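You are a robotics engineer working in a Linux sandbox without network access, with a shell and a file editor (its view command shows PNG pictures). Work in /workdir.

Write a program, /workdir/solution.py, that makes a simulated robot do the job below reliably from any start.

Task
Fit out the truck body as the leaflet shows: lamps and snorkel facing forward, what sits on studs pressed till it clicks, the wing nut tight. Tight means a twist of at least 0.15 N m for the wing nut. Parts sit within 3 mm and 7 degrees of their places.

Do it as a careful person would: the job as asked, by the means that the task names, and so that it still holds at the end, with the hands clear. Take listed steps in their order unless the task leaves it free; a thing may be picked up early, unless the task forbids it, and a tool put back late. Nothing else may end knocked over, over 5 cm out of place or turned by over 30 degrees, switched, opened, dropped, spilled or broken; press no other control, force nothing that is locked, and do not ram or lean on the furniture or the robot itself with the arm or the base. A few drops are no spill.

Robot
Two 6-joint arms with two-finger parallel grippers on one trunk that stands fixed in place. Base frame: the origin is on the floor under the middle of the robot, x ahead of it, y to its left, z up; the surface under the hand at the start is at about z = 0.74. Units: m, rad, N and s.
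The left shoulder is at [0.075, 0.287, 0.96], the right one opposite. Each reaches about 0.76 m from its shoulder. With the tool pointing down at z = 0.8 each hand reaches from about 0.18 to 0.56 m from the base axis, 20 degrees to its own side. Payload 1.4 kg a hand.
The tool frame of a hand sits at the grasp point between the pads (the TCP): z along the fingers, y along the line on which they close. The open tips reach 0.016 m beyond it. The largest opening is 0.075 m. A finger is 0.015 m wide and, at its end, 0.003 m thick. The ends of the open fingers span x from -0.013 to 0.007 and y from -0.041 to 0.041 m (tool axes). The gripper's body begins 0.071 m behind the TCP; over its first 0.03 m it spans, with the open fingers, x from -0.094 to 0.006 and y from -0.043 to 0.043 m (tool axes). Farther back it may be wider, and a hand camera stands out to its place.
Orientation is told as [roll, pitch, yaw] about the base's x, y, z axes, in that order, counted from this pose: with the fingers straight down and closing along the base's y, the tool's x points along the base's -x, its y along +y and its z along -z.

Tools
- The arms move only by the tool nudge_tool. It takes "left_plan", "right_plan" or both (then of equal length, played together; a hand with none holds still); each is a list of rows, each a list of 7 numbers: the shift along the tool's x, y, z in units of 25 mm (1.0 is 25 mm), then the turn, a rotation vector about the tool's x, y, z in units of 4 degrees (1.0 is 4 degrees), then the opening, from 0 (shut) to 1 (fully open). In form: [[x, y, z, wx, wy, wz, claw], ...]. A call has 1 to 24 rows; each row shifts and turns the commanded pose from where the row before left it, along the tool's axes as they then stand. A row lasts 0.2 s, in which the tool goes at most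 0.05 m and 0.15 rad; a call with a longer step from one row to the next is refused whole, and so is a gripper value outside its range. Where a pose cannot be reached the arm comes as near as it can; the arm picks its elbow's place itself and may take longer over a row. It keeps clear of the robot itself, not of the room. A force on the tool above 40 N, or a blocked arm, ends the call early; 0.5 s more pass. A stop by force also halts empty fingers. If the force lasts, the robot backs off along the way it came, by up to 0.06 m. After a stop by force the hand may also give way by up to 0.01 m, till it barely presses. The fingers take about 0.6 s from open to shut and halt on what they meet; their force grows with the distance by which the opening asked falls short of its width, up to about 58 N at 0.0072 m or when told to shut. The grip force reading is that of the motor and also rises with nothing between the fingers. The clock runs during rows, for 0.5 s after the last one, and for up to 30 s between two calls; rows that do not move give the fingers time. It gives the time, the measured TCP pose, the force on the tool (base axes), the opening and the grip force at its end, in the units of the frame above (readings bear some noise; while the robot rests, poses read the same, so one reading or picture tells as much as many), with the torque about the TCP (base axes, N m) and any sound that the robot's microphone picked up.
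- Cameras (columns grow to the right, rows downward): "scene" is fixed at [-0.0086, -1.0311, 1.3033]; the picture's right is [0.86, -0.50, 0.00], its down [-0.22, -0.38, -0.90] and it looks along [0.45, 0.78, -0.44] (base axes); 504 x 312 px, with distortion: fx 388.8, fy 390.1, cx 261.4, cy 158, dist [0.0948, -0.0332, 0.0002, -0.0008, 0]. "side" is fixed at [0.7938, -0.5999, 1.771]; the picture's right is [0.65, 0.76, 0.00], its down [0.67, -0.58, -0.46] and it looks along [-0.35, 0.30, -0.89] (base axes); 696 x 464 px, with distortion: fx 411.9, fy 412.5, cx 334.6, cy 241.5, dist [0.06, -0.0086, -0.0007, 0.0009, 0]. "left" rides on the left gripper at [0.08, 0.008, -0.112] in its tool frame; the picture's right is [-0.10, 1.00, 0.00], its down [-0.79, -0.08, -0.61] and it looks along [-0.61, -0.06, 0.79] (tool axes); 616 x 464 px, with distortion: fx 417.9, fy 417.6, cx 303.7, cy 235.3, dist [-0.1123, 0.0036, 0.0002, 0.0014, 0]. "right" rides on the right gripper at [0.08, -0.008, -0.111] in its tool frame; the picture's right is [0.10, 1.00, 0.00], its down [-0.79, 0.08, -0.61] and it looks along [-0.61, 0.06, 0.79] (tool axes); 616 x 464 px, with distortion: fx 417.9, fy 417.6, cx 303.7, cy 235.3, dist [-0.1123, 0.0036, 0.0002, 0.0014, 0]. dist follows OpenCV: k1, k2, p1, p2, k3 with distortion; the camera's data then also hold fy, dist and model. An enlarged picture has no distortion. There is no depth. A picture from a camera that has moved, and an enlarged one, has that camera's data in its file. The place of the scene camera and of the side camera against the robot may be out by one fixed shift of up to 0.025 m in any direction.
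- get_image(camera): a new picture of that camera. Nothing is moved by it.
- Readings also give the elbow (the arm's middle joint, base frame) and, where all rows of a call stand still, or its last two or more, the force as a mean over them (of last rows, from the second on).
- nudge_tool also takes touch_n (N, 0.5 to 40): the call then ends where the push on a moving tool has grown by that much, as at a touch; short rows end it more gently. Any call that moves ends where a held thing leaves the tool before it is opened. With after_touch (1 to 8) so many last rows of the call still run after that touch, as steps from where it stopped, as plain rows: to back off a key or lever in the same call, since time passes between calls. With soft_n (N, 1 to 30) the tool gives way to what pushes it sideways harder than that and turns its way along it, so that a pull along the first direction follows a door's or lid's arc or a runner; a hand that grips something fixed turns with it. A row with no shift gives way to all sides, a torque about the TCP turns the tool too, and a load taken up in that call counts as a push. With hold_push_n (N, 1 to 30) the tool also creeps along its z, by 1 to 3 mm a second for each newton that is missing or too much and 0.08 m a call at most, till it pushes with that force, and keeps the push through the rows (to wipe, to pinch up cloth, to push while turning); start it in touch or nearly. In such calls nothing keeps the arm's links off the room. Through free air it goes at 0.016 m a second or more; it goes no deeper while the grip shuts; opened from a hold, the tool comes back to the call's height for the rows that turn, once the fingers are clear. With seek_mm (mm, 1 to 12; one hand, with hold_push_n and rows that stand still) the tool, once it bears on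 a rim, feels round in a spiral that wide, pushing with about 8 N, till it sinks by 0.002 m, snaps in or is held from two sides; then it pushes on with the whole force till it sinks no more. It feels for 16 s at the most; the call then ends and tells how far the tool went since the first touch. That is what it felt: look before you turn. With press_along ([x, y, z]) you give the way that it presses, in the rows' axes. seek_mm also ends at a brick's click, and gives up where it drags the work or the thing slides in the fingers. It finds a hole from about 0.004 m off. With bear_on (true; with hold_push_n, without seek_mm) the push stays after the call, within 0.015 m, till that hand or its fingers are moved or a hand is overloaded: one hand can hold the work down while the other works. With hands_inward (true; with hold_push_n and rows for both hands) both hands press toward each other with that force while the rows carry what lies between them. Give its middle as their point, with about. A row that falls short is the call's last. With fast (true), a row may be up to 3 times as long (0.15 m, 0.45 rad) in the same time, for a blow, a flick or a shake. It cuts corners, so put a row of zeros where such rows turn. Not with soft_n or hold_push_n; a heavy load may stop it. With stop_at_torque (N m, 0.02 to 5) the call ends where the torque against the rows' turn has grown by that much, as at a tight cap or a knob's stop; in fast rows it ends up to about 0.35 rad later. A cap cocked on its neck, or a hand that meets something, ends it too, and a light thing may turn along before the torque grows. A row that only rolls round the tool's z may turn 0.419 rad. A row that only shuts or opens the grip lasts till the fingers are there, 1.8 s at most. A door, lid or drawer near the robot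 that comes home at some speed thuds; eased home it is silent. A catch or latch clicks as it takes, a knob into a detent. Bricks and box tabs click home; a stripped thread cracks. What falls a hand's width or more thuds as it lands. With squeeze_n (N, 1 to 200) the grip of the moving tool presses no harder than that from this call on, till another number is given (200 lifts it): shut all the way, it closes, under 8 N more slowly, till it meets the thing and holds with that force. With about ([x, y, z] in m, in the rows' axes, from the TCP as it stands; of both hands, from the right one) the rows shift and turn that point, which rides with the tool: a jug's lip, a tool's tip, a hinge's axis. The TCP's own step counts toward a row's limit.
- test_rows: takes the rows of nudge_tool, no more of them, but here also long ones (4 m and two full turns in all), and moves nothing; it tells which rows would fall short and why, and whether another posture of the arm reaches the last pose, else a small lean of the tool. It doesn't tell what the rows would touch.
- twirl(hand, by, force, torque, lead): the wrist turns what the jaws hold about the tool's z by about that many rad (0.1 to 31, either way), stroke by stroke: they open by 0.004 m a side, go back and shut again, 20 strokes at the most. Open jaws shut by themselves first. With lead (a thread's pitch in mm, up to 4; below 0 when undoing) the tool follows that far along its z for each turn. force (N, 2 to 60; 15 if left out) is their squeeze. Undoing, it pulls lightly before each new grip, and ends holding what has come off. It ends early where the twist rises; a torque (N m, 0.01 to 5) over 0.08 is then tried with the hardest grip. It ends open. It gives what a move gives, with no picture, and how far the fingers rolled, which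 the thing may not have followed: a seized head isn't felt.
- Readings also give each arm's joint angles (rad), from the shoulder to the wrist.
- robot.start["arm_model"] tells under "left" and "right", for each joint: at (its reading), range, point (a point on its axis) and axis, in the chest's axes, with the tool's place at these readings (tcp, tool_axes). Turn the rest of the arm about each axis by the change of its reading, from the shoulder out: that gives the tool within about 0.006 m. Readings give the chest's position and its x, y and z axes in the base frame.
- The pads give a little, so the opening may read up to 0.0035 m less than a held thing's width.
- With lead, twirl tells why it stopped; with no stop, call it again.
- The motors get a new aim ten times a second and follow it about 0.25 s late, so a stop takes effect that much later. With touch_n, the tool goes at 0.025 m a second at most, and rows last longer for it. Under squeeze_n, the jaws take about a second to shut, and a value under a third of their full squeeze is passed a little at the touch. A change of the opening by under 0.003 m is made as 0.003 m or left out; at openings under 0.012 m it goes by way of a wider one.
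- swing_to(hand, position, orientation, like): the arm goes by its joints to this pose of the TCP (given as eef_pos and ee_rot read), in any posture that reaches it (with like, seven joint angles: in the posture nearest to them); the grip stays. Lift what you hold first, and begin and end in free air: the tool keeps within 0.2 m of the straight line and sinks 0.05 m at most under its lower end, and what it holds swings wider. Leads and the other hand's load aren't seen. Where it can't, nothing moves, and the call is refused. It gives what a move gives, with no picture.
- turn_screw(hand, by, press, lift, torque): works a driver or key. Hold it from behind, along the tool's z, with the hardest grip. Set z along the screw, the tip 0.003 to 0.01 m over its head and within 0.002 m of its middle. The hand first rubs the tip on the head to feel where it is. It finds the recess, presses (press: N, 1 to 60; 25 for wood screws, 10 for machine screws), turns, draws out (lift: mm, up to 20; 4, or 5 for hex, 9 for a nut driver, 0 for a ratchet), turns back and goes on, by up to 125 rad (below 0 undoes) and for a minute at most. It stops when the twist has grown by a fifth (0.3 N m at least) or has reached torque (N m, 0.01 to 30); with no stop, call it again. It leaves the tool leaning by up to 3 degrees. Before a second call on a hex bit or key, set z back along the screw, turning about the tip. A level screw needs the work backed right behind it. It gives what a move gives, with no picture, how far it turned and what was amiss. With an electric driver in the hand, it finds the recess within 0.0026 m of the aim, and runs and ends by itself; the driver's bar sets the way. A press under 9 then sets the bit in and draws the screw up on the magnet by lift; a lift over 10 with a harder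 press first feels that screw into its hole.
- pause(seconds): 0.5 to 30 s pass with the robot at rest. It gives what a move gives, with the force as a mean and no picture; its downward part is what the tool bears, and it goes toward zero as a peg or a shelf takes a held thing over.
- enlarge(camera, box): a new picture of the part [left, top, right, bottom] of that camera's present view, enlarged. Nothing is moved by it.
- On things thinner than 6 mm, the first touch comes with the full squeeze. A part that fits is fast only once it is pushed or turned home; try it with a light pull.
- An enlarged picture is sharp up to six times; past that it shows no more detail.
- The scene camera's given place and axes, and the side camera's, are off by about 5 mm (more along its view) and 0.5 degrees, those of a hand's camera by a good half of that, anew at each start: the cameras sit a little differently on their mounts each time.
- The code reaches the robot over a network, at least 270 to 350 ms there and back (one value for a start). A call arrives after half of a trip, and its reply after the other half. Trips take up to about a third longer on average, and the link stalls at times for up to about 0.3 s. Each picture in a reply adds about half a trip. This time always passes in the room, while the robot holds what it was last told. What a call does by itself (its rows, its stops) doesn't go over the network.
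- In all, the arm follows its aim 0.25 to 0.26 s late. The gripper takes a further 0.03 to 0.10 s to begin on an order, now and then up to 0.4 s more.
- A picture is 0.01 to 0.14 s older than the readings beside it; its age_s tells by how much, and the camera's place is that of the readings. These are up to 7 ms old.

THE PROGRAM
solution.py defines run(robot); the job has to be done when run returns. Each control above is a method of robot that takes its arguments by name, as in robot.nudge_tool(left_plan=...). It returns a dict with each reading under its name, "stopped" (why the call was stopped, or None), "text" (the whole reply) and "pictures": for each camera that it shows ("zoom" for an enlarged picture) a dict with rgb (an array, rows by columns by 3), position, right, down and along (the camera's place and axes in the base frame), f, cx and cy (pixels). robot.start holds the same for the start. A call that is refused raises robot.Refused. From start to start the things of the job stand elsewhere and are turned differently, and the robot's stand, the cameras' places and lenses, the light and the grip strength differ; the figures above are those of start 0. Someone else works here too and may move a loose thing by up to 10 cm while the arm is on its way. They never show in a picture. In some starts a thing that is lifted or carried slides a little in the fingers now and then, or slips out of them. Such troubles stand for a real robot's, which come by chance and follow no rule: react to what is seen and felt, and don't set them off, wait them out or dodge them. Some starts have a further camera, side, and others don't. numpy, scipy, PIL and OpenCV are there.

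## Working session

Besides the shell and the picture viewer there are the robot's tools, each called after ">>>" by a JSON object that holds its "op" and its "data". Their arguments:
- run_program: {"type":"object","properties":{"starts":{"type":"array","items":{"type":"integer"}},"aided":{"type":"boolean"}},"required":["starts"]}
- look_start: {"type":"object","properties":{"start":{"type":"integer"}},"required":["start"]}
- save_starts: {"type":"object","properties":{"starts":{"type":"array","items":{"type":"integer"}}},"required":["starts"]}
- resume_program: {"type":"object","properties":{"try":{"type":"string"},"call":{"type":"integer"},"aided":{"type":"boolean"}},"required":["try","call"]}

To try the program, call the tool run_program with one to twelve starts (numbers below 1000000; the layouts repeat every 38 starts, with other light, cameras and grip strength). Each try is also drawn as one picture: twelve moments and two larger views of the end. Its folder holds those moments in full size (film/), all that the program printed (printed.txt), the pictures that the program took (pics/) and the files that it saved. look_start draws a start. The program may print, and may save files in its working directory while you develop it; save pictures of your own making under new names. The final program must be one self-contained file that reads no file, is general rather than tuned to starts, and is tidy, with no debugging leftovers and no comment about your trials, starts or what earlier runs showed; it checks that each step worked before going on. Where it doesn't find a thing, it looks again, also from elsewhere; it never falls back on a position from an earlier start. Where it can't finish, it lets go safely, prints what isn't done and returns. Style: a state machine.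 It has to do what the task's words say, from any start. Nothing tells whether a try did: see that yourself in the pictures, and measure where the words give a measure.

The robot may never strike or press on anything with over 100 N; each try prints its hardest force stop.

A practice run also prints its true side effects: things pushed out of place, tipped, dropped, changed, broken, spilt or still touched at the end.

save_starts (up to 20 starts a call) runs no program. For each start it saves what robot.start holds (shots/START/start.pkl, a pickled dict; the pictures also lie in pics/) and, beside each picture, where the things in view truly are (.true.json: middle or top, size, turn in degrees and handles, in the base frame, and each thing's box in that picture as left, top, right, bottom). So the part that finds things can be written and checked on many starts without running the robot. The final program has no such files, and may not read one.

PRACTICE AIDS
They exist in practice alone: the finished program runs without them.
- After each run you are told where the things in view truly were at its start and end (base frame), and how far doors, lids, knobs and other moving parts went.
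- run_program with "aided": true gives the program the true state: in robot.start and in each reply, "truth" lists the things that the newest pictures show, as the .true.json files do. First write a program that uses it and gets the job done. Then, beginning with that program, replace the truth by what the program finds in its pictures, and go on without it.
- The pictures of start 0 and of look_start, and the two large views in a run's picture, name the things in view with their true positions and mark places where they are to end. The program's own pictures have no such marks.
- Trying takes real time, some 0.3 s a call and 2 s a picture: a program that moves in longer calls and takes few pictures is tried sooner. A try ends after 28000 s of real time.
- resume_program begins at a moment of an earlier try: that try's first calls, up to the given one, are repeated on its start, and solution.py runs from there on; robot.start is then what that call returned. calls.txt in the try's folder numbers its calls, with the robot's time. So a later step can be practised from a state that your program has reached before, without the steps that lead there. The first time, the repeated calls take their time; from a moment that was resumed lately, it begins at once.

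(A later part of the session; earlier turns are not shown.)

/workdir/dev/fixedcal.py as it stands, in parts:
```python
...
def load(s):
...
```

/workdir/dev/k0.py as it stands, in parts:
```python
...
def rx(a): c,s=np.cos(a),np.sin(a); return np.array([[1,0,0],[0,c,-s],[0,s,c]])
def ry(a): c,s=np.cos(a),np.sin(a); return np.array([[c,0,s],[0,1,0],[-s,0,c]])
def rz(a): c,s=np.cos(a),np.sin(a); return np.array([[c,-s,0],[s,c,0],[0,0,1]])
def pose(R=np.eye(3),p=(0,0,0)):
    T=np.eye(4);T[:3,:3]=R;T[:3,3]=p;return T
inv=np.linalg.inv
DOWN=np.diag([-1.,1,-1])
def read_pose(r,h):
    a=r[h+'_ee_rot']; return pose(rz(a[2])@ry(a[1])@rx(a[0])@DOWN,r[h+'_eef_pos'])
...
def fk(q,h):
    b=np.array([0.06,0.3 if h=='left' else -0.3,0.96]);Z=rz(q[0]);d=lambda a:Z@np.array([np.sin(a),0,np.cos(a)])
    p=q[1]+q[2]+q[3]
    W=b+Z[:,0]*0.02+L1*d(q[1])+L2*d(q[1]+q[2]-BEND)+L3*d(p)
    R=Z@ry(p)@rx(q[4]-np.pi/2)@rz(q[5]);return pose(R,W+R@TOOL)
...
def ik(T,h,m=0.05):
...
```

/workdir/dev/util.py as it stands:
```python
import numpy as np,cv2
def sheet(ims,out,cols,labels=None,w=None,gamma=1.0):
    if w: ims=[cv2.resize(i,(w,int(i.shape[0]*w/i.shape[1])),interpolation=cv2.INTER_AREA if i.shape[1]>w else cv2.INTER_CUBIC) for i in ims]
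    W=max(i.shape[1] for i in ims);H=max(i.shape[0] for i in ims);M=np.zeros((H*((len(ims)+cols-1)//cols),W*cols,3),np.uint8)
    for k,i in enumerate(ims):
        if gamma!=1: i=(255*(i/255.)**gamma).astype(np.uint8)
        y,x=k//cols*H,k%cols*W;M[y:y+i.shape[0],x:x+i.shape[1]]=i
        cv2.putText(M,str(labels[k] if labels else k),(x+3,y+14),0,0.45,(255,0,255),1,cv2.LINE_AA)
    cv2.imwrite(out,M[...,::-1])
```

```bash
cd /workdir; cp runs/009*/grip.pkl . && cat runs/009*/log.txt | cut -c1-150 && python3 - <<'E'
import sys,pickle;sys.path.insert(0,'/workdir/dev')
from util import *
L=pickle.load(open('/workdir/grip.pkl','rb'))
sheet([l.get('zoom',l.get('pic'))['rgb'] for i,l in enumerate(L) if i!=11],'/workdir/tmp/c.png',4,w=500,gamma=0.55)
E
```

```text
1 0.0751 0.0 [0.247, -0.6214, 0.8428] [-0.012, 0.285, -1.014]
0.6 0.0451 0.0 [0.2479, -0.6229, 0.8446] [-0.012, 0.281, -1.014]
0.3 0.0229 0.2 [0.248, -0.6229, 0.8446] [-0.012, 0.281, -1.014]
0.1 0.0081 0.0 [0.2482, -0.6229, 0.8445] [-0.012, 0.281, -1.014]
0 0.0 44.3 [0.2483, -0.6228, 0.8445] [-0.012, 0.281, -1.012]
swing to .42 -.45 .85 39.0 None [0.4215, -0.4409, 0.8489] [0.018, 0.021, -0.014] [6.5, -0.5, -1.0] [-0.339, 0.716, 0.0, 1.381, 1.07, 1.562, -0.326]
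zero 40.6 None [0.4205, -0.4465, 0.8463] [0.014, 0.014, -0.007] [5.3, -1.7, 1.0] [-0.351, 0.716, 0.0, 1.391, 1.052, 1.564, -0.346]
zero 41.9 None [0.4204, -0.4465, 0.8463] [0.014, 0.014, -0.007] [4.6, -1.8, 0.3] [-0.351, 0.716, 0.0, 1.391, 1.052, 1.564, -0.346]
zero 43.1 None [0.4203, -0.4465, 0.8463] [0.014, 0.014, -0.007] [5.7, -1.7, 0.9] [-0.351, 0.716, 0.0, 1.391, 1.052, 1.564, -0.346]
pause 45.9 None [0.4202, -0.4465, 0.8463] [0.014, 0.014, -0.007] [5.6, -1.6, -0.6] [-0.351, 0.714, 0.0, 1.393, 1.052, 1.564, -0.346]
pause 48.7 None [0.42, -0.4465, 0.8463] [0.014, 0.014, -0.007] [4.1, -1.9, -0.1] [-0.353, 0.714, 0.0, 1.393, 1.052, 1.564, -0.346]
ax0 1mm 50.0 None [0.419, -0.4467, 0.8449] [0.014, 0.016, -0.007] [6.2, -1.3, 0.3] [-0.353, 0.714, 0.0, 1.4, 1.047, 1.564, -0.346]
ax0 1mm 51.4 None [0.418, -0.4464, 0.8443] [0.014, 0.019, -0.005] [6.5, -1.1, 0.4] [-0.353, 0.714, 0.0, 1.403, 1.047, 1.564, -0.346]
ax0 1mm 52.7 None [0.4166, -0.446, 0.8429] [0.016, 0.023, -0.005] [6.4, -1.3, -0.3] [-0.353, 0.712, 0.0, 1.41, 1.045, 1.564, -0.347]
ax0 1mm 53.9 None [0.4156, -0.4456, 0.8422] [0.016, 0.025, -0.005] [7.5, -1.8, -0.5] [-0.353, 0.712, 0.0, 1.415, 1.042, 1.564, -0.347]
ax0 -1mm 55.1 None [0.4156, -0.4456, 0.8421] [0.016, 0.025, -0.005] [5.1, -1.5, -1.2] [-0.353, 0.712, 0.0, 1.415, 1.042, 1.564, -0.347]
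ax0 -1mm 56.4 None [0.4157, -0.4454, 0.8422] [0.016, 0.025, -0.005] [2.8, -1.4, -2.1] [-0.353, 0.712, 0.0, 1.415, 1.044, 1.564, -0.347]
ax0 -1mm 57.7 None [0.4157, -0.4454, 0.8423] [0.016, 0.025, -0.005] [3.0, -0.5, -0.4] [-0.353, 0.712, 0.0, 1.415, 1.044, 1.564, -0.347]
ax0 -1mm 58.9 None [0.4157, -0.4455, 0.8424] [0.016, 0.025, -0.005] [0.9, 0.2, -1.9] [-0.353, 0.712, 0.0, 1.414, 1.044, 1.564, -0.347]
ax0 5mm 60.1 None [0.4145, -0.4454, 0.8412] [0.017, 0.026, -0.005] [6.3, -2.4, -0.9] [-0.353, 0.71, 0.0, 1.422, 1.038, 1.564, -0.347]
ax0 -5mm 61.5 None [0.4148, -0.445, 0.8412] [0.017, 0.026, -0.005] [-1.2, 0.9, -2.1] [-0.353, 0.712, 0.0, 1.419, 1.04, 1.564, -0.347]
ax1 1mm 62.7 None [0.415, -0.4449, 0.8414] [0.017, 0.026, -0.004] [-0.2, 0.6, -1.2] [-0.351, 0.712, 0.0, 1.419, 1.04, 1.564, -0.347]
ax1 1mm 64.0 None [0.4155, -0.4441, 0.8416] [0.016, 0.025, -0.002] [0.9, 0.4, -0.5] [-0.349, 0.712, 0.0, 1.419, 1.04, 1.564, -0.347]
ax1 1mm 65.2 None [0.4158, -0.4437, 0.8417] [0.016, 0.025, -0.002] [-0.8, -0.2, -1.8] [-0.349, 0.712, 0.0, 1.419, 1.04, 1.564, -0.347]
ax1 1mm 66.5 None [0.4162, -0.4437, 0.8417] [0.016, 0.025, -0.002] [0.2, -0.1, -1.7] [-0.347, 0.712, 0.0, 1.419, 1.04, 1.564, -0.347]
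ax1 -1mm 67.7 None [0.4162, -0.4438, 0.8418] [0.016, 0.025, -0.002] [-0.5, -1.3, -1.9] [-0.347, 0.71, 0.0, 1.419, 1.04, 1.564, -0.347]
ax1 -1mm 69.0 None [0.4162, -0.4442, 0.8419] [0.016, 0.025, -0.002] [0.1, -0.4, -1.6] [-0.349, 0.71, 0.0, 1.417, 1.04, 1.564, -0.347]
ax1 -1mm 70.3 None [0.4158, -0.445, 0.8421] [0.016, 0.023, -0.004] [-0.2, -1.3, -0.9] [-0.351, 0.71, 0.0, 1.417, 1.04, 1.564, -0.347]
ax1 -1mm 71.5 None [0.4158, -0.4454, 0.8422] [0.016, 0.023, -0.005] [-1.5, 1.4, -1.0] [-0.353, 0.71, 0.0, 1.417, 1.04, 1.564, -0.347]
ax1 5mm 72.8 None [0.4165, -0.4439, 0.8424] [0.016, 0.022, -0.002] [1.3, -0.3, -1.9] [-0.347, 0.71, 0.0, 1.417, 1.04, 1.564, -0.347]
ax1 -5mm 74.0 None [0.4161, -0.4456, 0.8424] [0.016, 0.023, -0.005] [-0.8, 0.7, -1.7] [-0.353, 0.71, 0.0, 1.417, 1.04, 1.564, -0.347]
ax2 1mm 75.2 None [0.4162, -0.4457, 0.8425] [0.014, 0.021, -0.005] [-0.2, 0.3, -0.7] [-0.353, 0.71, 0.0, 1.417, 1.04, 1.564, -0.347]
ax2 1mm 76.5 None [0.4163, -0.4458, 0.8425] [0.014, 0.021, -0.005] [-0.8, 0.1, -1.5] [-0.353, 0.71, 0.0, 1.417, 1.04, 1.564, -0.347]
ax2 1mm 77.8 None [0.4164, -0.4458, 0.8426] [0.014, 0.021, -0.005] [0.5, 0.1, -1.2] [-0.353, 0.71, 0.0, 1.417, 1.04, 1.564, -0.347]
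ax2 1mm 79.0 None [0.4165, -0.4459, 0.8426] [0.014, 0.021, -0.005] [0.0, -0.1, -0.7] [-0.353, 0.71, 0.0, 1.417, 1.038, 1.564, -0.347]
ax2 -1mm 80.2 None [0.4165, -0.4459, 0.8427] [0.014, 0.019, -0.005] [-0.1, 0.2, -0.4] [-0.353, 0.71, 0.0, 1.415, 1.038, 1.564, -0.347]
ax2 -1mm 81.5 None [0.4166, -0.4459, 0.8428] [0.014, 0.019, -0.005] [-0.3, -0.3, -0.8] [-0.353, 0.71, 0.0, 1.415, 1.04, 1.564, -0.347]
ax2 -1mm 82.7 None [0.4166, -0.446, 0.8429] [0.014, 0.019, -0.005] [0.5, 0.6, -0.4] [-0.353, 0.709, 0.0, 1.415, 1.04, 1.564, -0.347]
ax2 -1mm 84.0 None [0.4164, -0.4462, 0.8431] [0.014, 0.019, -0.005] [0.3, -0.3, -1.0] [-0.353, 0.709, 0.0, 1.415, 1.04, 1.564, -0.347]
ax2 5mm 85.2 None [0.4172, -0.4464, 0.8426] [0.012, 0.015, -0.005] [1.8, 1.1, -0.8] [-0.353, 0.709, 0.0, 1.415, 1.037, 1.564, -0.347]
ax2 -5mm 86.5 None [0.4171, -0.4464, 0.8429] [0.012, 0.017, -0.005] [-2.1, 0.5, -1.9] [-0.353, 0.709, 0.0, 1.415, 1.038, 1.566, -0.347]
pause 89.4 None [0.4173, -0.4465, 0.8431] [0.012, 0.015, -0.005] [-1.0, 0.6, -1.5] [-0.353, 0.709, 0.0, 1.414, 1.038, 1.566, -0.347]
pause 92.2 None [0.4173, -0.4467, 0.8436] [0.012, 0.015, -0.005] [-1.0, 0.9, -0.5] [-0.353, 0.709, 0.0, 1.414, 1.038, 1.566, -0.347]
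```

View /workdir/tmp/c.png

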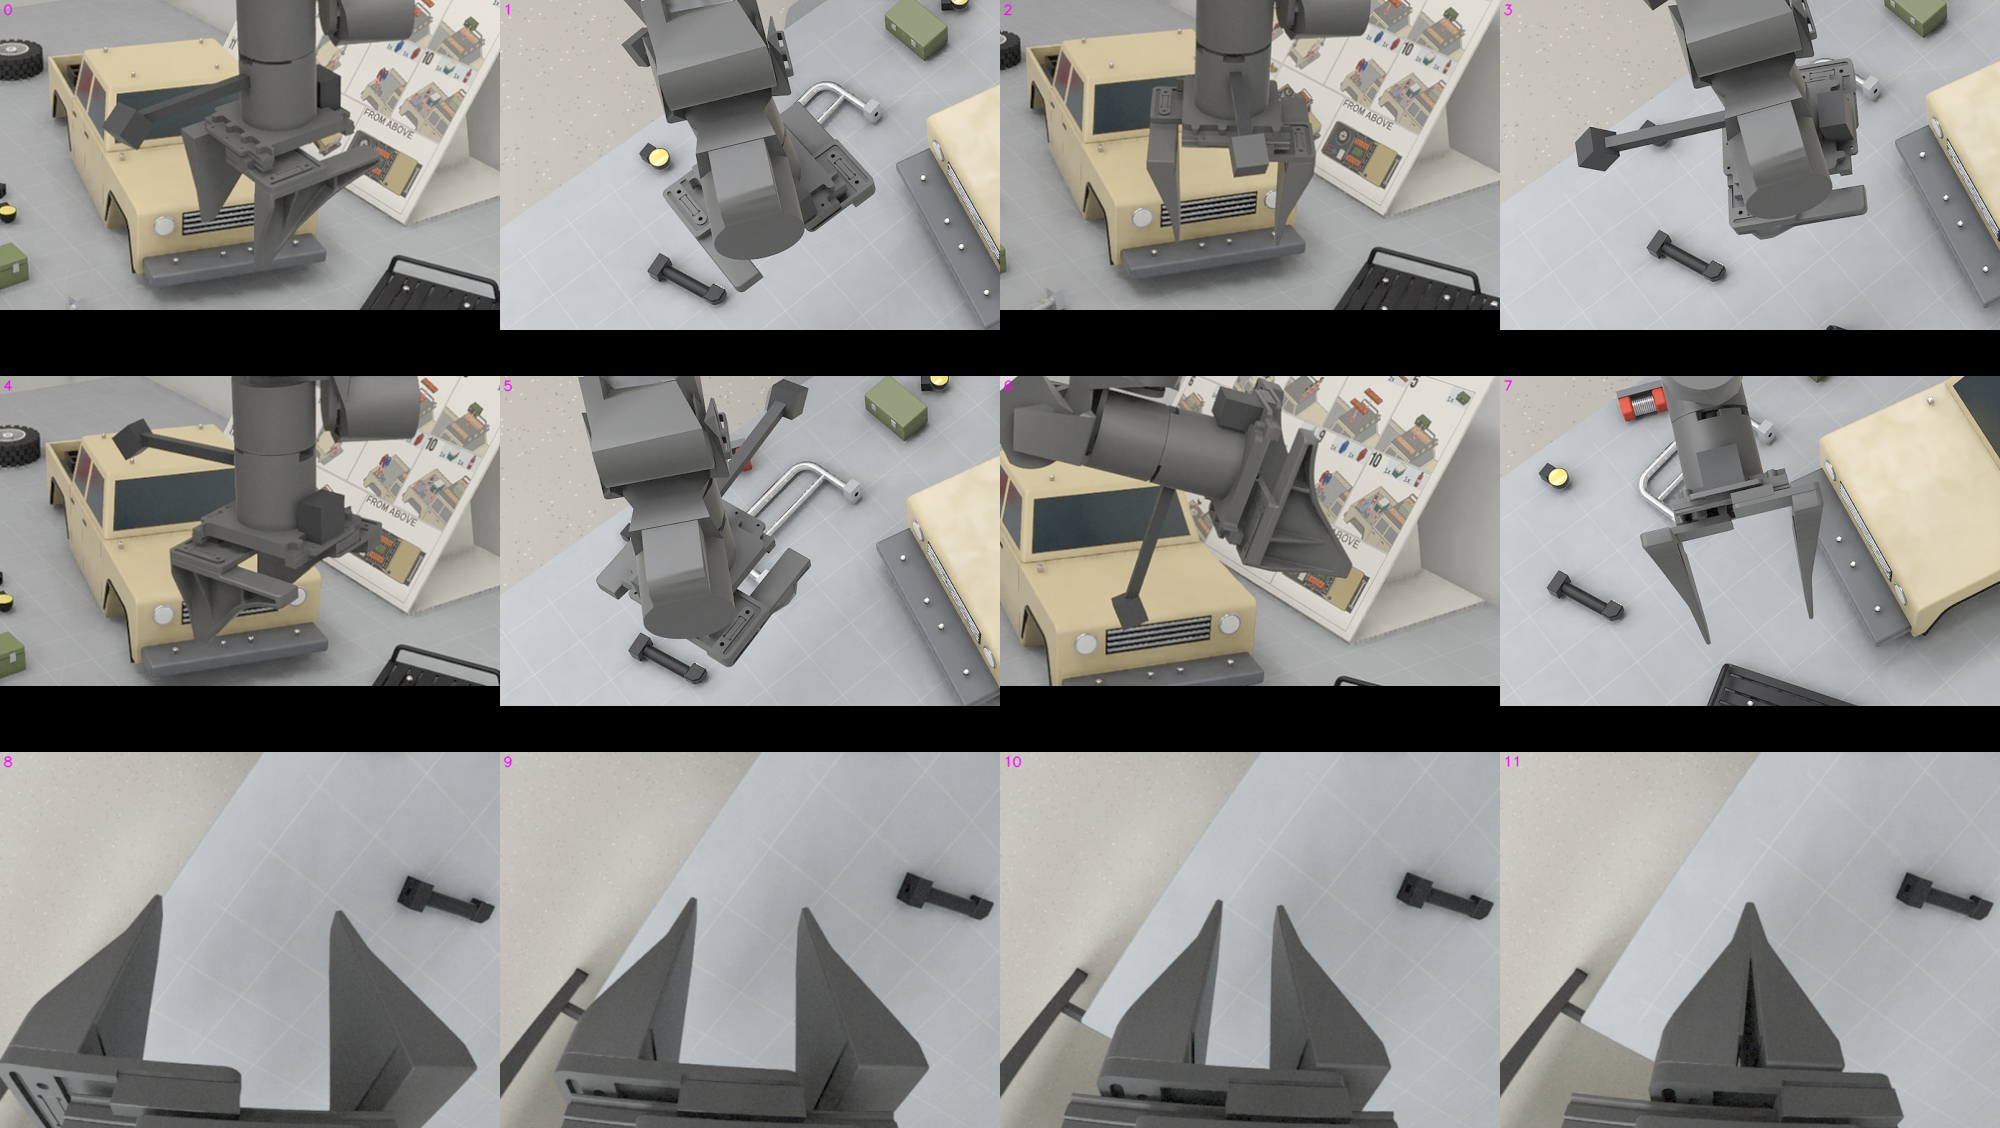

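```bash
cd /workdir; cat > dev/survey4.py <<'E'
import pickle
def run(robot):
    log=[];H=('left','right');cmd={}
    def rows(h,qs):
        out=[]
        for q in qs:
            T=fk(q,h);D=inv(cmd[h])@T;cmd[h]=T
            out.append([*map(float,D[:3,3]/0.025),*map(float,np.degrees(Rot.from_matrix(D[:3,:3]).as_rotvec())/4),1])
        return out
    def rec(tag,r,q): log.append(dict(tag=tag,q={h:q[h].copy() for h in H},r={k:v for k,v in r.items() if k not in('pictures','text','truth')}))
    for post,(p,o) in enumerate((([0.33,0.4,0.97],[0,-0.1,0.2]),([0.55,0.35,1.0],[0.3,-0.8,0.3]))):
        q={}
        for h in H:
            s=1 if h=='left' else -1
            P=[p[0],s*p[1],p[2]];O=[s*o[0],o[1],s*o[2]]
            r=robot.swing_to(hand=h,position=P,orientation=O);cmd[h]=pose(rz(O[2])@ry(O[1])@rx(O[0])@DOWN,P);q[h]=ik(cmd[h],h,0)
        rec('swing',r,q)
        def step(d,tag,n=1):
            for h in H: q[h]=q[h]+d
            rec(tag,robot.nudge_tool(**{h+'_plan':rows(h,[q[h]]*n) for h in H}),q)
        u=np.array([1,-1,-1,1,1,1])*np.array([.004,.004,.004,.008,.008,.008])
        rec('pause',robot.pause(seconds=2),q)
        for s in[1]*8+[-1]*16+[1]*12: step(s*u,'stair')
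        for k in range(3): rec('pause',robot.pause(seconds=1),q)
        for s in(-10,10,-10,10):
            step(s*u,'jump')
            for k in range(3): rec('pause',robot.pause(seconds=0.5),q)
        rng=np.random.default_rng(0)
        for k in range(12): step(rng.normal(size=6)*u*4,'rand',3)
    pickle.dump(log,open('dyn.pkl','wb'))
E
(cat dev/k0.py dev/survey4.py) > solution.py
```

```text
(no output)
```

>>> {"op": "run_program", "data": {"starts": [0,7]}}

```text
start 0: the program ran to its end; ended at 176 s after 140 calls; force stops 0; side effects: none; picture: runs/010_start0/film.png
truly, at the start (base frame, m): truck body middle [0.56, -0.126, 0.818], turned -104.0 degrees; fuel can middle [0.44, 0.321, 0.763], turned -100.0 degrees; water can middle [0.27, 0.335, 0.763], turned -54.0 degrees; model extinguisher middle [0.596, 0.177, 0.763], turned -40.0 degrees; spare tyre middle [0.549, 0.311, 0.757], turned -94.0 degrees; roof rack middle [0.612, -0.508, 0.756], turned -59.0 degrees; spot lamp middle [0.303, -0.168, 0.747], turned -122.0 degrees; spot lamp middle [0.371, -0.049, 0.747], turned -43.0 degrees; spot lamp middle [0.251, -0.501, 0.747], turned -157.0 degrees; spot lamp middle [0.362, -0.111, 0.747], turned 95.0 degrees; recovery board middle [0.27, 0.024, 0.756], turned -92.0 degrees; recovery board middle [0.32, 0.022, 0.756], turned -92.0 degrees; cargo case middle [0.304, -0.221, 0.754], turned 5.0 degrees; snorkel middle [0.374, -0.552, 0.748], turned 111.0 degrees; winch middle [0.239, -0.387, 0.751], turned -24.0 degrees; bull bar middle [0.328, -0.382, 0.748], turned -170.0 degrees
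truly, at the end (base frame, m): truck body middle [0.56, -0.126, 0.818], turned -104.0 degrees; fuel can middle [0.44, 0.321, 0.763], turned -100.0 degrees; water can middle [0.27, 0.335, 0.763], turned -54.0 degrees; model extinguisher middle [0.596, 0.177, 0.763], turned -40.0 degrees; spare tyre middle [0.549, 0.311, 0.757], turned -94.0 degrees; roof rack middle [0.612, -0.508, 0.756], turned -59.0 degrees; spot lamp middle [0.303, -0.168, 0.747], turned -122.0 degrees; spot lamp middle [0.371, -0.049, 0.747], turned -43.0 degrees; spot lamp middle [0.251, -0.501, 0.747], turned -157.0 degrees; spot lamp middle [0.362, -0.111, 0.747], turned 95.0 degrees; recovery board middle [0.27, 0.024, 0.756], turned -92.0 degrees; recovery board middle [0.32, 0.022, 0.756], turned -92.0 degrees; cargo case middle [0.304, -0.221, 0.754], turned 5.0 degrees; snorkel middle [0.374, -0.552, 0.748], turned 111.0 degrees; winch middle [0.239, -0.387, 0.751], turned -24.0 degrees; bull bar middle [0.328, -0.382, 0.748], turned -170.0 degrees

start 7: the program ran to its end; ended at 167 s after 140 calls; force stops 0; side effects: none; picture: runs/010_start7/film.png
truly, at the start (base frame, m): truck body middle [0.564, -0.01, 0.818], turned -94.0 degrees; fuel can middle [0.434, 0.487, 0.763], turned 64.0 degrees; water can middle [0.428, 0.372, 0.763], turned 143.0 degrees; model extinguisher middle [0.321, -0.009, 0.763], turned 125.0 degrees; spare tyre middle [0.653, 0.332, 0.757], turned 148.0 degrees; roof rack middle [0.541, -0.412, 0.756], turned 179.0 degrees; spot lamp middle [0.252, 0.037, 0.747], turned 178.0 degrees; spot lamp middle [0.298, -0.298, 0.747], turned 46.0 degrees; spot lamp middle [0.287, -0.229, 0.747], turned -137.0 degrees; spot lamp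 middle [0.285, -0.075, 0.747], turned -128.0 degrees; recovery board middle [0.359, 0.132, 0.756], turned -73.0 degrees; recovery board middle [0.407, 0.146, 0.756], turned -73.0 degrees; cargo case middle [0.375, -0.205, 0.754], turned -165.0 degrees; snorkel middle [0.435, -0.095, 0.748], turned -107.0 degrees; winch middle [0.397, -0.391, 0.751], turned -149.0 degrees; bull bar middle [0.272, -0.508, 0.748], turned -118.0 degrees
truly, at the end (base frame, m): truck body middle [0.564, -0.01, 0.818], turned -94.0 degrees; fuel can middle [0.434, 0.487, 0.763], turned 64.0 degrees; water can middle [0.428, 0.372, 0.763], turned 143.0 degrees; model extinguisher middle [0.321, -0.009, 0.763], turned 125.0 degrees; spare tyre middle [0.653, 0.332, 0.757], turned 148.0 degrees; roof rack middle [0.541, -0.412, 0.756], turned 179.0 degrees; spot lamp middle [0.252, 0.037, 0.747], turned 178.0 degrees; spot lamp middle [0.298, -0.298, 0.747], turned 46.0 degrees; spot lamp middle [0.287, -0.229, 0.747], turned -137.0 degrees; spot lamp middle [0.285, -0.075, 0.747], turned -128.0 degrees; recovery board middle [0.359, 0.132, 0.756], turned -73.0 degrees; recovery board middle [0.407, 0.146, 0.756], turned -73.0 degrees; cargo case middle [0.375, -0.205, 0.754], turned -165.0 degrees; snorkel middle [0.435, -0.095, 0.748], turned -107.0 degrees; winch middle [0.397, -0.391, 0.751], turned -149.0 degrees; bull bar middle [0.272, -0.508, 0.748], turned -118.0 degrees
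```

```bash
cd /workdir; cp runs/010_start0/dyn.pkl dyn0.pkl; cp runs/010_start7/dyn.pkl dyn7.pkl; cat > dev/t3.py <<'E'
import pickle
from k0 import *
from util import *
np.set_printoptions(precision=1,suppress=True,linewidth=200)
def jac(q,h):
    T=fk(q,h);J=np.zeros((6,6))
    for k in range(6):
        d=np.zeros(6);d[k]=1e-5;U=fk(q+d,h);J[:3,k]=(U-T)[:3,3]/1e-5;J[3:,k]=Rot.from_matrix(U[:3,:3]@T[:3,:3].T).as_rotvec()/1e-5
    return J
M=np.full((6*200,1600,3),255,np.uint8);col=0
for s in(0,7):
  L=pickle.load(open(f'/workdir/dyn{s}.pkl','rb'))
  for h in('left','right'):
    Q=np.array([l['q'][h] for l in L]);R=np.array([ik(read_pose(l['r'],h),h,-1) for l in L])
    tau=np.array([jac(r,h).T@np.r_[l['r'][h+'_ft_force'],l['r'][h+'_moment']] for l,r in zip(L,R)])
    n=len(L)//2;E=Q-R
    for part in(slice(0,n),slice(n,None)):
        fit=np.array([np.polyfit(E[part][:,k],tau[part][:,k],1) for k in range(6)])
        print(s,h,'kp',fit[:,0],'zero',-fit[:,1]/fit[:,0]*1e3,'stair+',E[part][37]*1e3,'stair-',E[part][25]*1e3,'res',np.array([np.std(tau[part][:,k]/fit[k,0]-E[part][:,k]) for k in range(6)])*1e3)
    for k in range(6):
        sc=1500 if k<3 else 800
        for A,c in((Q,(0,0,255)),(R,(255,0,0))):
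            pts=np.c_[col*400+np.arange(n)*5.6,k*200+100-(A[:n,k]-Q[0,k])*sc].astype(np.int32);cv2.polylines(M,[pts],False,c,1,cv2.LINE_AA)
    col+=1
cv2.imwrite('/workdir/tmp/a.png',M)
E
cd dev; python3 t3.py
```

```text
0 left kp [-25.  -26.2 -30.7  -7.2   3.   -5.5] zero [  0.7  -2.5  -8.8 -24.1  -4.1   3.2] stair+ [ 10.7 -17.5 -27.9  21.1  19.9  14.4] stair- [ -3.3  14.8  13.4 -16.8 -15.7 -12.5] res [ 5.8 10.3 13.7 51.6 35.8  6.5]
0 left kp [-12.9 -37.8 -57.4   9.6   1.9  -7.8] zero [ -0.3   5.7  -2.9 -10.1 -40.5  -0.7] stair+ [  6.3 -19.6 -23.   20.1  16.3  16.4] stair- [ -7.3  26.6   5.5  -8.4 -24.3 -19.8] res [29.7 15.1 10.5 56.8 84.9  8.2]
0 right kp [-29.  -30.5 -39.7  -3.2   5.9  -5.7] zero [  0.2  -2.   -2.7 -45.6  -4.2  -1.2] stair+ [ 10.7 -20.  -23.6  17.3  16.9  15.1] stair- [ -4.6  16.3  18.2 -17.4 -10.4 -11. ] res [  5.2   9.    9.  101.2  19.1   7.7]
0 right kp [-49.9 -44.1 -56.3   5.1  -0.4  -3.4] zero [  -0.    -3.9   -1.8    6.3 -118.8    1.9] stair+ [  7.7 -29.2 -22.7  19.5  20.2  15. ] stair- [ -8.5  16.   19.  -18.4 -14.3 -13.4] res [  7.   14.5   9.8 114.  295.5  18. ]
7 left kp [-26.1 -26.9 -38.7  -2.9   5.5  -5.7] zero [ -0.3  -6.6  -8.2 -97.4  -3.4   2.1] stair+ [  5.5 -20.5 -23.1  12.4  14.   15.2] stair- [ -7.2  16.   19.3 -16.6 -17.  -18.3] res [  5.8  12.1   9.8 125.9  21.5   7.2]
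7 left kp [-18.9 -39.4 -65.9   6.9   4.   -7.9] zero [  3.2   6.4  -4.  -19.1 -13.5   0.7] stair+ [  6.5 -20.2 -25.8  20.3  14.9  14.1] stair- [ -8.6  24.8  13.4 -12.7 -18.5 -18. ] res [20.1 16.2  9.8 92.3 40.   7. ]
7 right kp [-28.1 -29.1 -35.2  -3.4   4.   -4.8] zero [  1.   -2.4  -3.4 -44.4  -5.6  -0.3] stair+ [ 10.9 -24.5 -16.2  10.2  17.4  14.3] stair- [ -6.4  13.3  23.3 -20.1 -16.3 -16.9] res [ 6.7  8.5  9.9 83.8 33.2 10.7]
7 right kp [-46.3 -46.7 -57.8   3.2  -1.5  -3.1] zero [ -0.5  -0.2  -1.6 -18.1 -15.   -0.6] stair+ [  8.7 -24.2 -20.6  17.4  22.6  14.9] stair- [ -8.3  21.   20.  -21.4 -18.3 -14.3] res [  7.2  13.    9.1 180.8  77.3  18.4]
```

View /workdir/tmp/a.png

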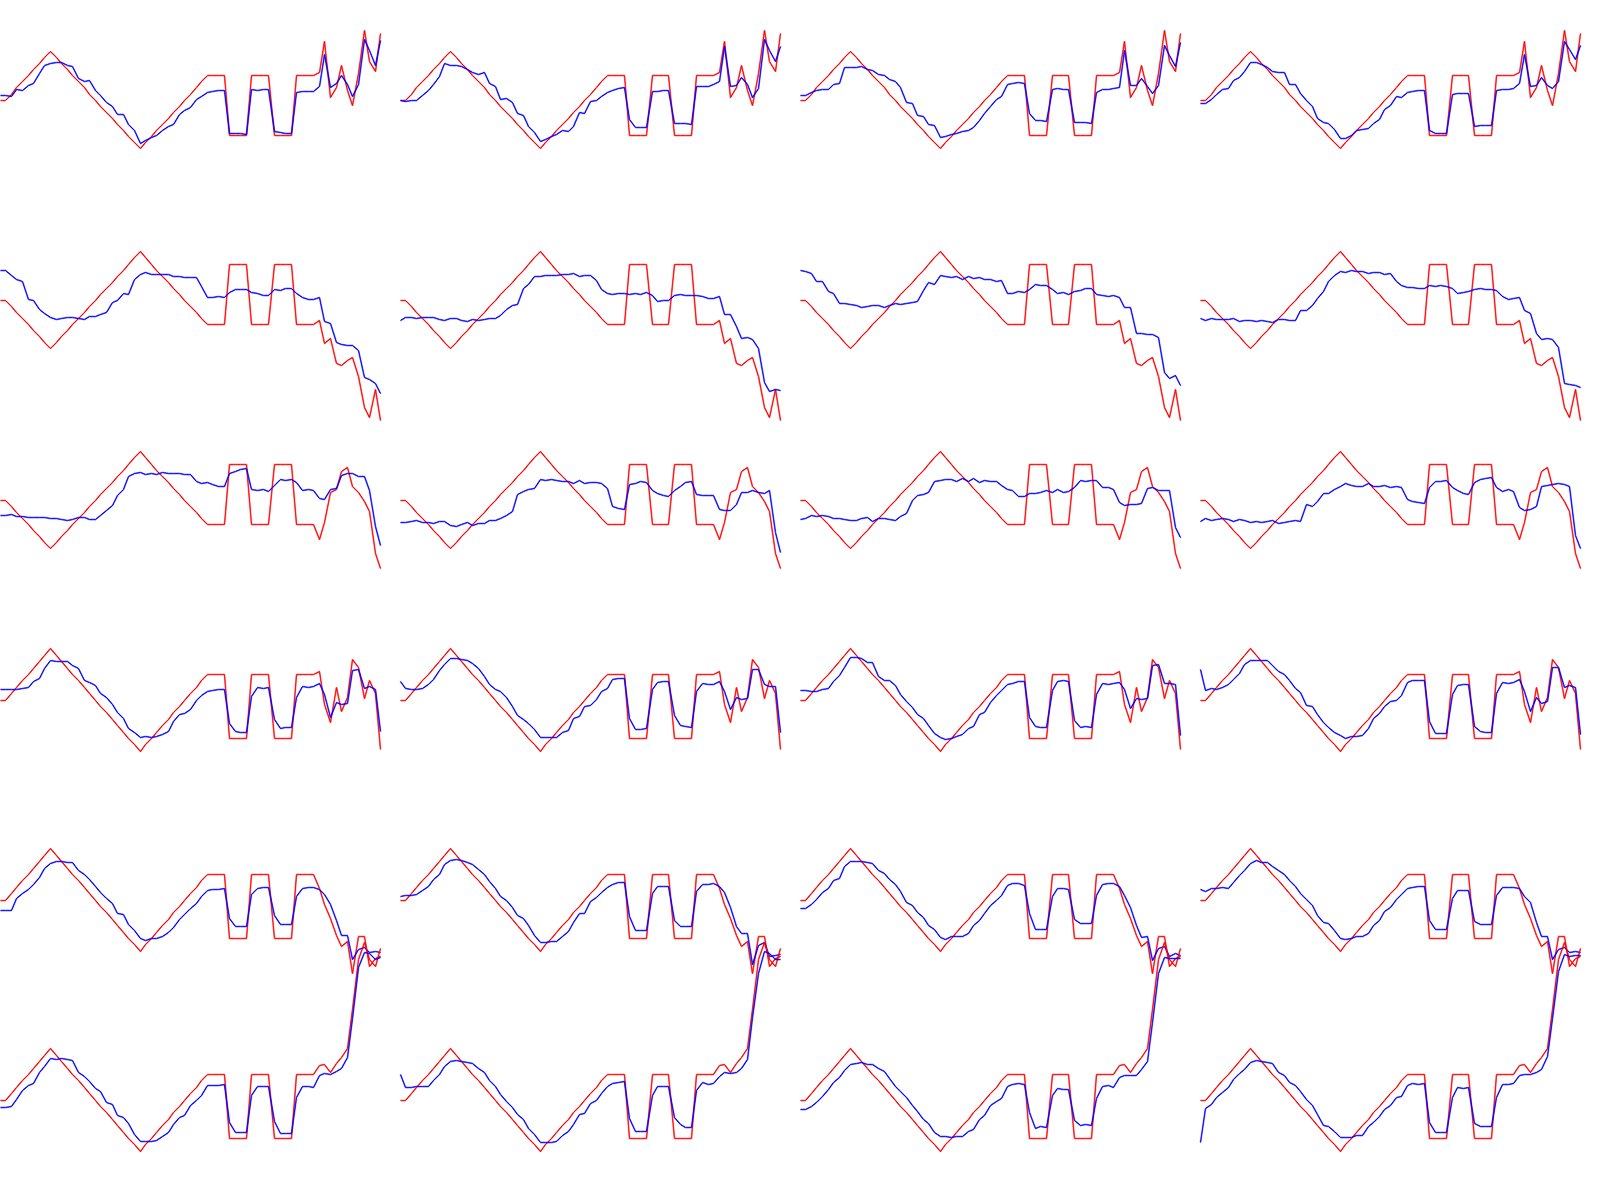

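```bash
cd /workdir && ls -la . src dev runs && wc -l src/*.py dev/*.py
```

```text
.:
total 216724
drwxr-xr-x  9 agent agent      4096 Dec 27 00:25 .
drwxr-xr-x 22 root  root       4096 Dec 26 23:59 ..
drwxr-xr-x  2 agent agent      4096 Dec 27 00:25 dev
-rw-r--r--  1 agent agent    173183 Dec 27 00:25 dyn0.pkl
-rw-r--r--  1 agent agent    173183 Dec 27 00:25 dyn7.pkl
-rw-r--r--  1 agent agent  28704950 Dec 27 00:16 fixed1.pkl
-rw-r--r--  1 agent agent  28704950 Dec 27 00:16 fixed13.pkl
-rw-r--r--  1 agent agent  28704950 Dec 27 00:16 fixed21.pkl
-rw-r--r--  1 agent agent  10029496 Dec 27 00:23 grip.pkl
-rw-r--r--  1 agent agent      1766 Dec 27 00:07 layouts.py
-rw-r--r--  1 agent agent       690 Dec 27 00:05 mont.py
drwxr-xr-x  2 agent agent      4096 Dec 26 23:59 pics
drwxr-xr-x 13 agent agent      4096 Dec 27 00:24 runs
drwxr-xr-x 40 agent agent      4096 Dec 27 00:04 shots
-rw-r--r--  1 agent agent      3733 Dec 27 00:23 solution.py
drwxr-xr-x  2 agent agent      4096 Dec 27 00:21 src
drwxr-xr-x  3 agent agent      4096 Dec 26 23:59 start0
-rw-r--r--  1 agent agent 125357499 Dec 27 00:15 survey0.pkl
drwxr-xr-x  2 agent agent      4096 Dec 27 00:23 tmp

dev:
total 56
drwxr-xr-x 2 agent agent 4096 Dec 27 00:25 .
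drwxr-xr-x 9 agent agent 4096 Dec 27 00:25 ..
-rw-r--r-- 1 agent agent 2008 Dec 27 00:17 fixedcal.py
-rw-r--r-- 1 agent agent 2230 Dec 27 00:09 k0.py
-rw-r--r-- 1 agent agent  785 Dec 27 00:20 lib.py
-rw-r--r-- 1 agent agent 3285 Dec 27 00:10 survey.py
-rw-r--r-- 1 agent agent 1279 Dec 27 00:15 survey2.py
-rw-r--r-- 1 agent agent 1770 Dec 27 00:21 survey3.py
-rw-r--r-- 1 agent agent 1503 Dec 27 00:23 survey4.py
-rw-r--r-- 1 agent agent 1078 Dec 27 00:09 t1.py
-rw-r--r-- 1 agent agent  873 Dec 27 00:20 t2.py
-rw-r--r-- 1 agent agent 1294 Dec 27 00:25 t3.py
-rw-r--r-- 1 agent agent 2516 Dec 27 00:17 tri.py
-rw-r--r-- 1 agent agent  636 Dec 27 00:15 util.py

runs:
total 52
drwxr-xr-x 13 agent agent 4096 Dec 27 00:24 .
drwxr-xr-x  9 agent agent 4096 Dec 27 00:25 ..
drwxr-xr-x  4 agent agent 4096 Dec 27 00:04 003_start0
drwxr-xr-x  4 agent agent 4096 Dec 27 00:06 004_start5
drwxr-xr-x  4 agent agent 4096 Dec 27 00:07 005_start0
drwxr-xr-x  4 agent agent 4096 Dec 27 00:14 006_start0
drwxr-xr-x  4 agent agent 4096 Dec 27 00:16 007_start1
drwxr-xr-x  4 agent agent 4096 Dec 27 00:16 007_start13
drwxr-xr-x  4 agent agent 4096 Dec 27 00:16 007_start21
drwxr-xr-x  4 agent agent 4096 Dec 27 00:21 008_start0
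drwxr-xr-x  4 agent agent 4096 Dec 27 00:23 009_start0
drwxr-xr-x  4 agent agent 4096 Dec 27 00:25 010_start0
drwxr-xr-x  4 agent agent 4096 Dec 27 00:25 010_start7

src:
total 40
drwxr-xr-x 2 agent agent 4096 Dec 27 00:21 .
drwxr-xr-x 9 agent agent 4096 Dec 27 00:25 ..
-rw-r--r-- 1 agent agent 6813 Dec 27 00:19 a_geometry.py
-rw-r--r-- 1 agent agent 8454 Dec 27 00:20 b_shapes.py
-rw-r--r-- 1 agent agent 9787 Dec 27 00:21 c_vision.py
  180 src/a_geometry.py
  160 src/b_shapes.py
  168 src/c_vision.py
   32 dev/fixedcal.py
   40 dev/k0.py
   14 dev/lib.py
   50 dev/survey.py
   19 dev/survey2.py
   24 dev/survey3.py
   30 dev/survey4.py
   15 dev/t1.py
   15 dev/t2.py
   25 dev/t3.py
   19 dev/tri.py
    9 dev/util.py
  800 total
```

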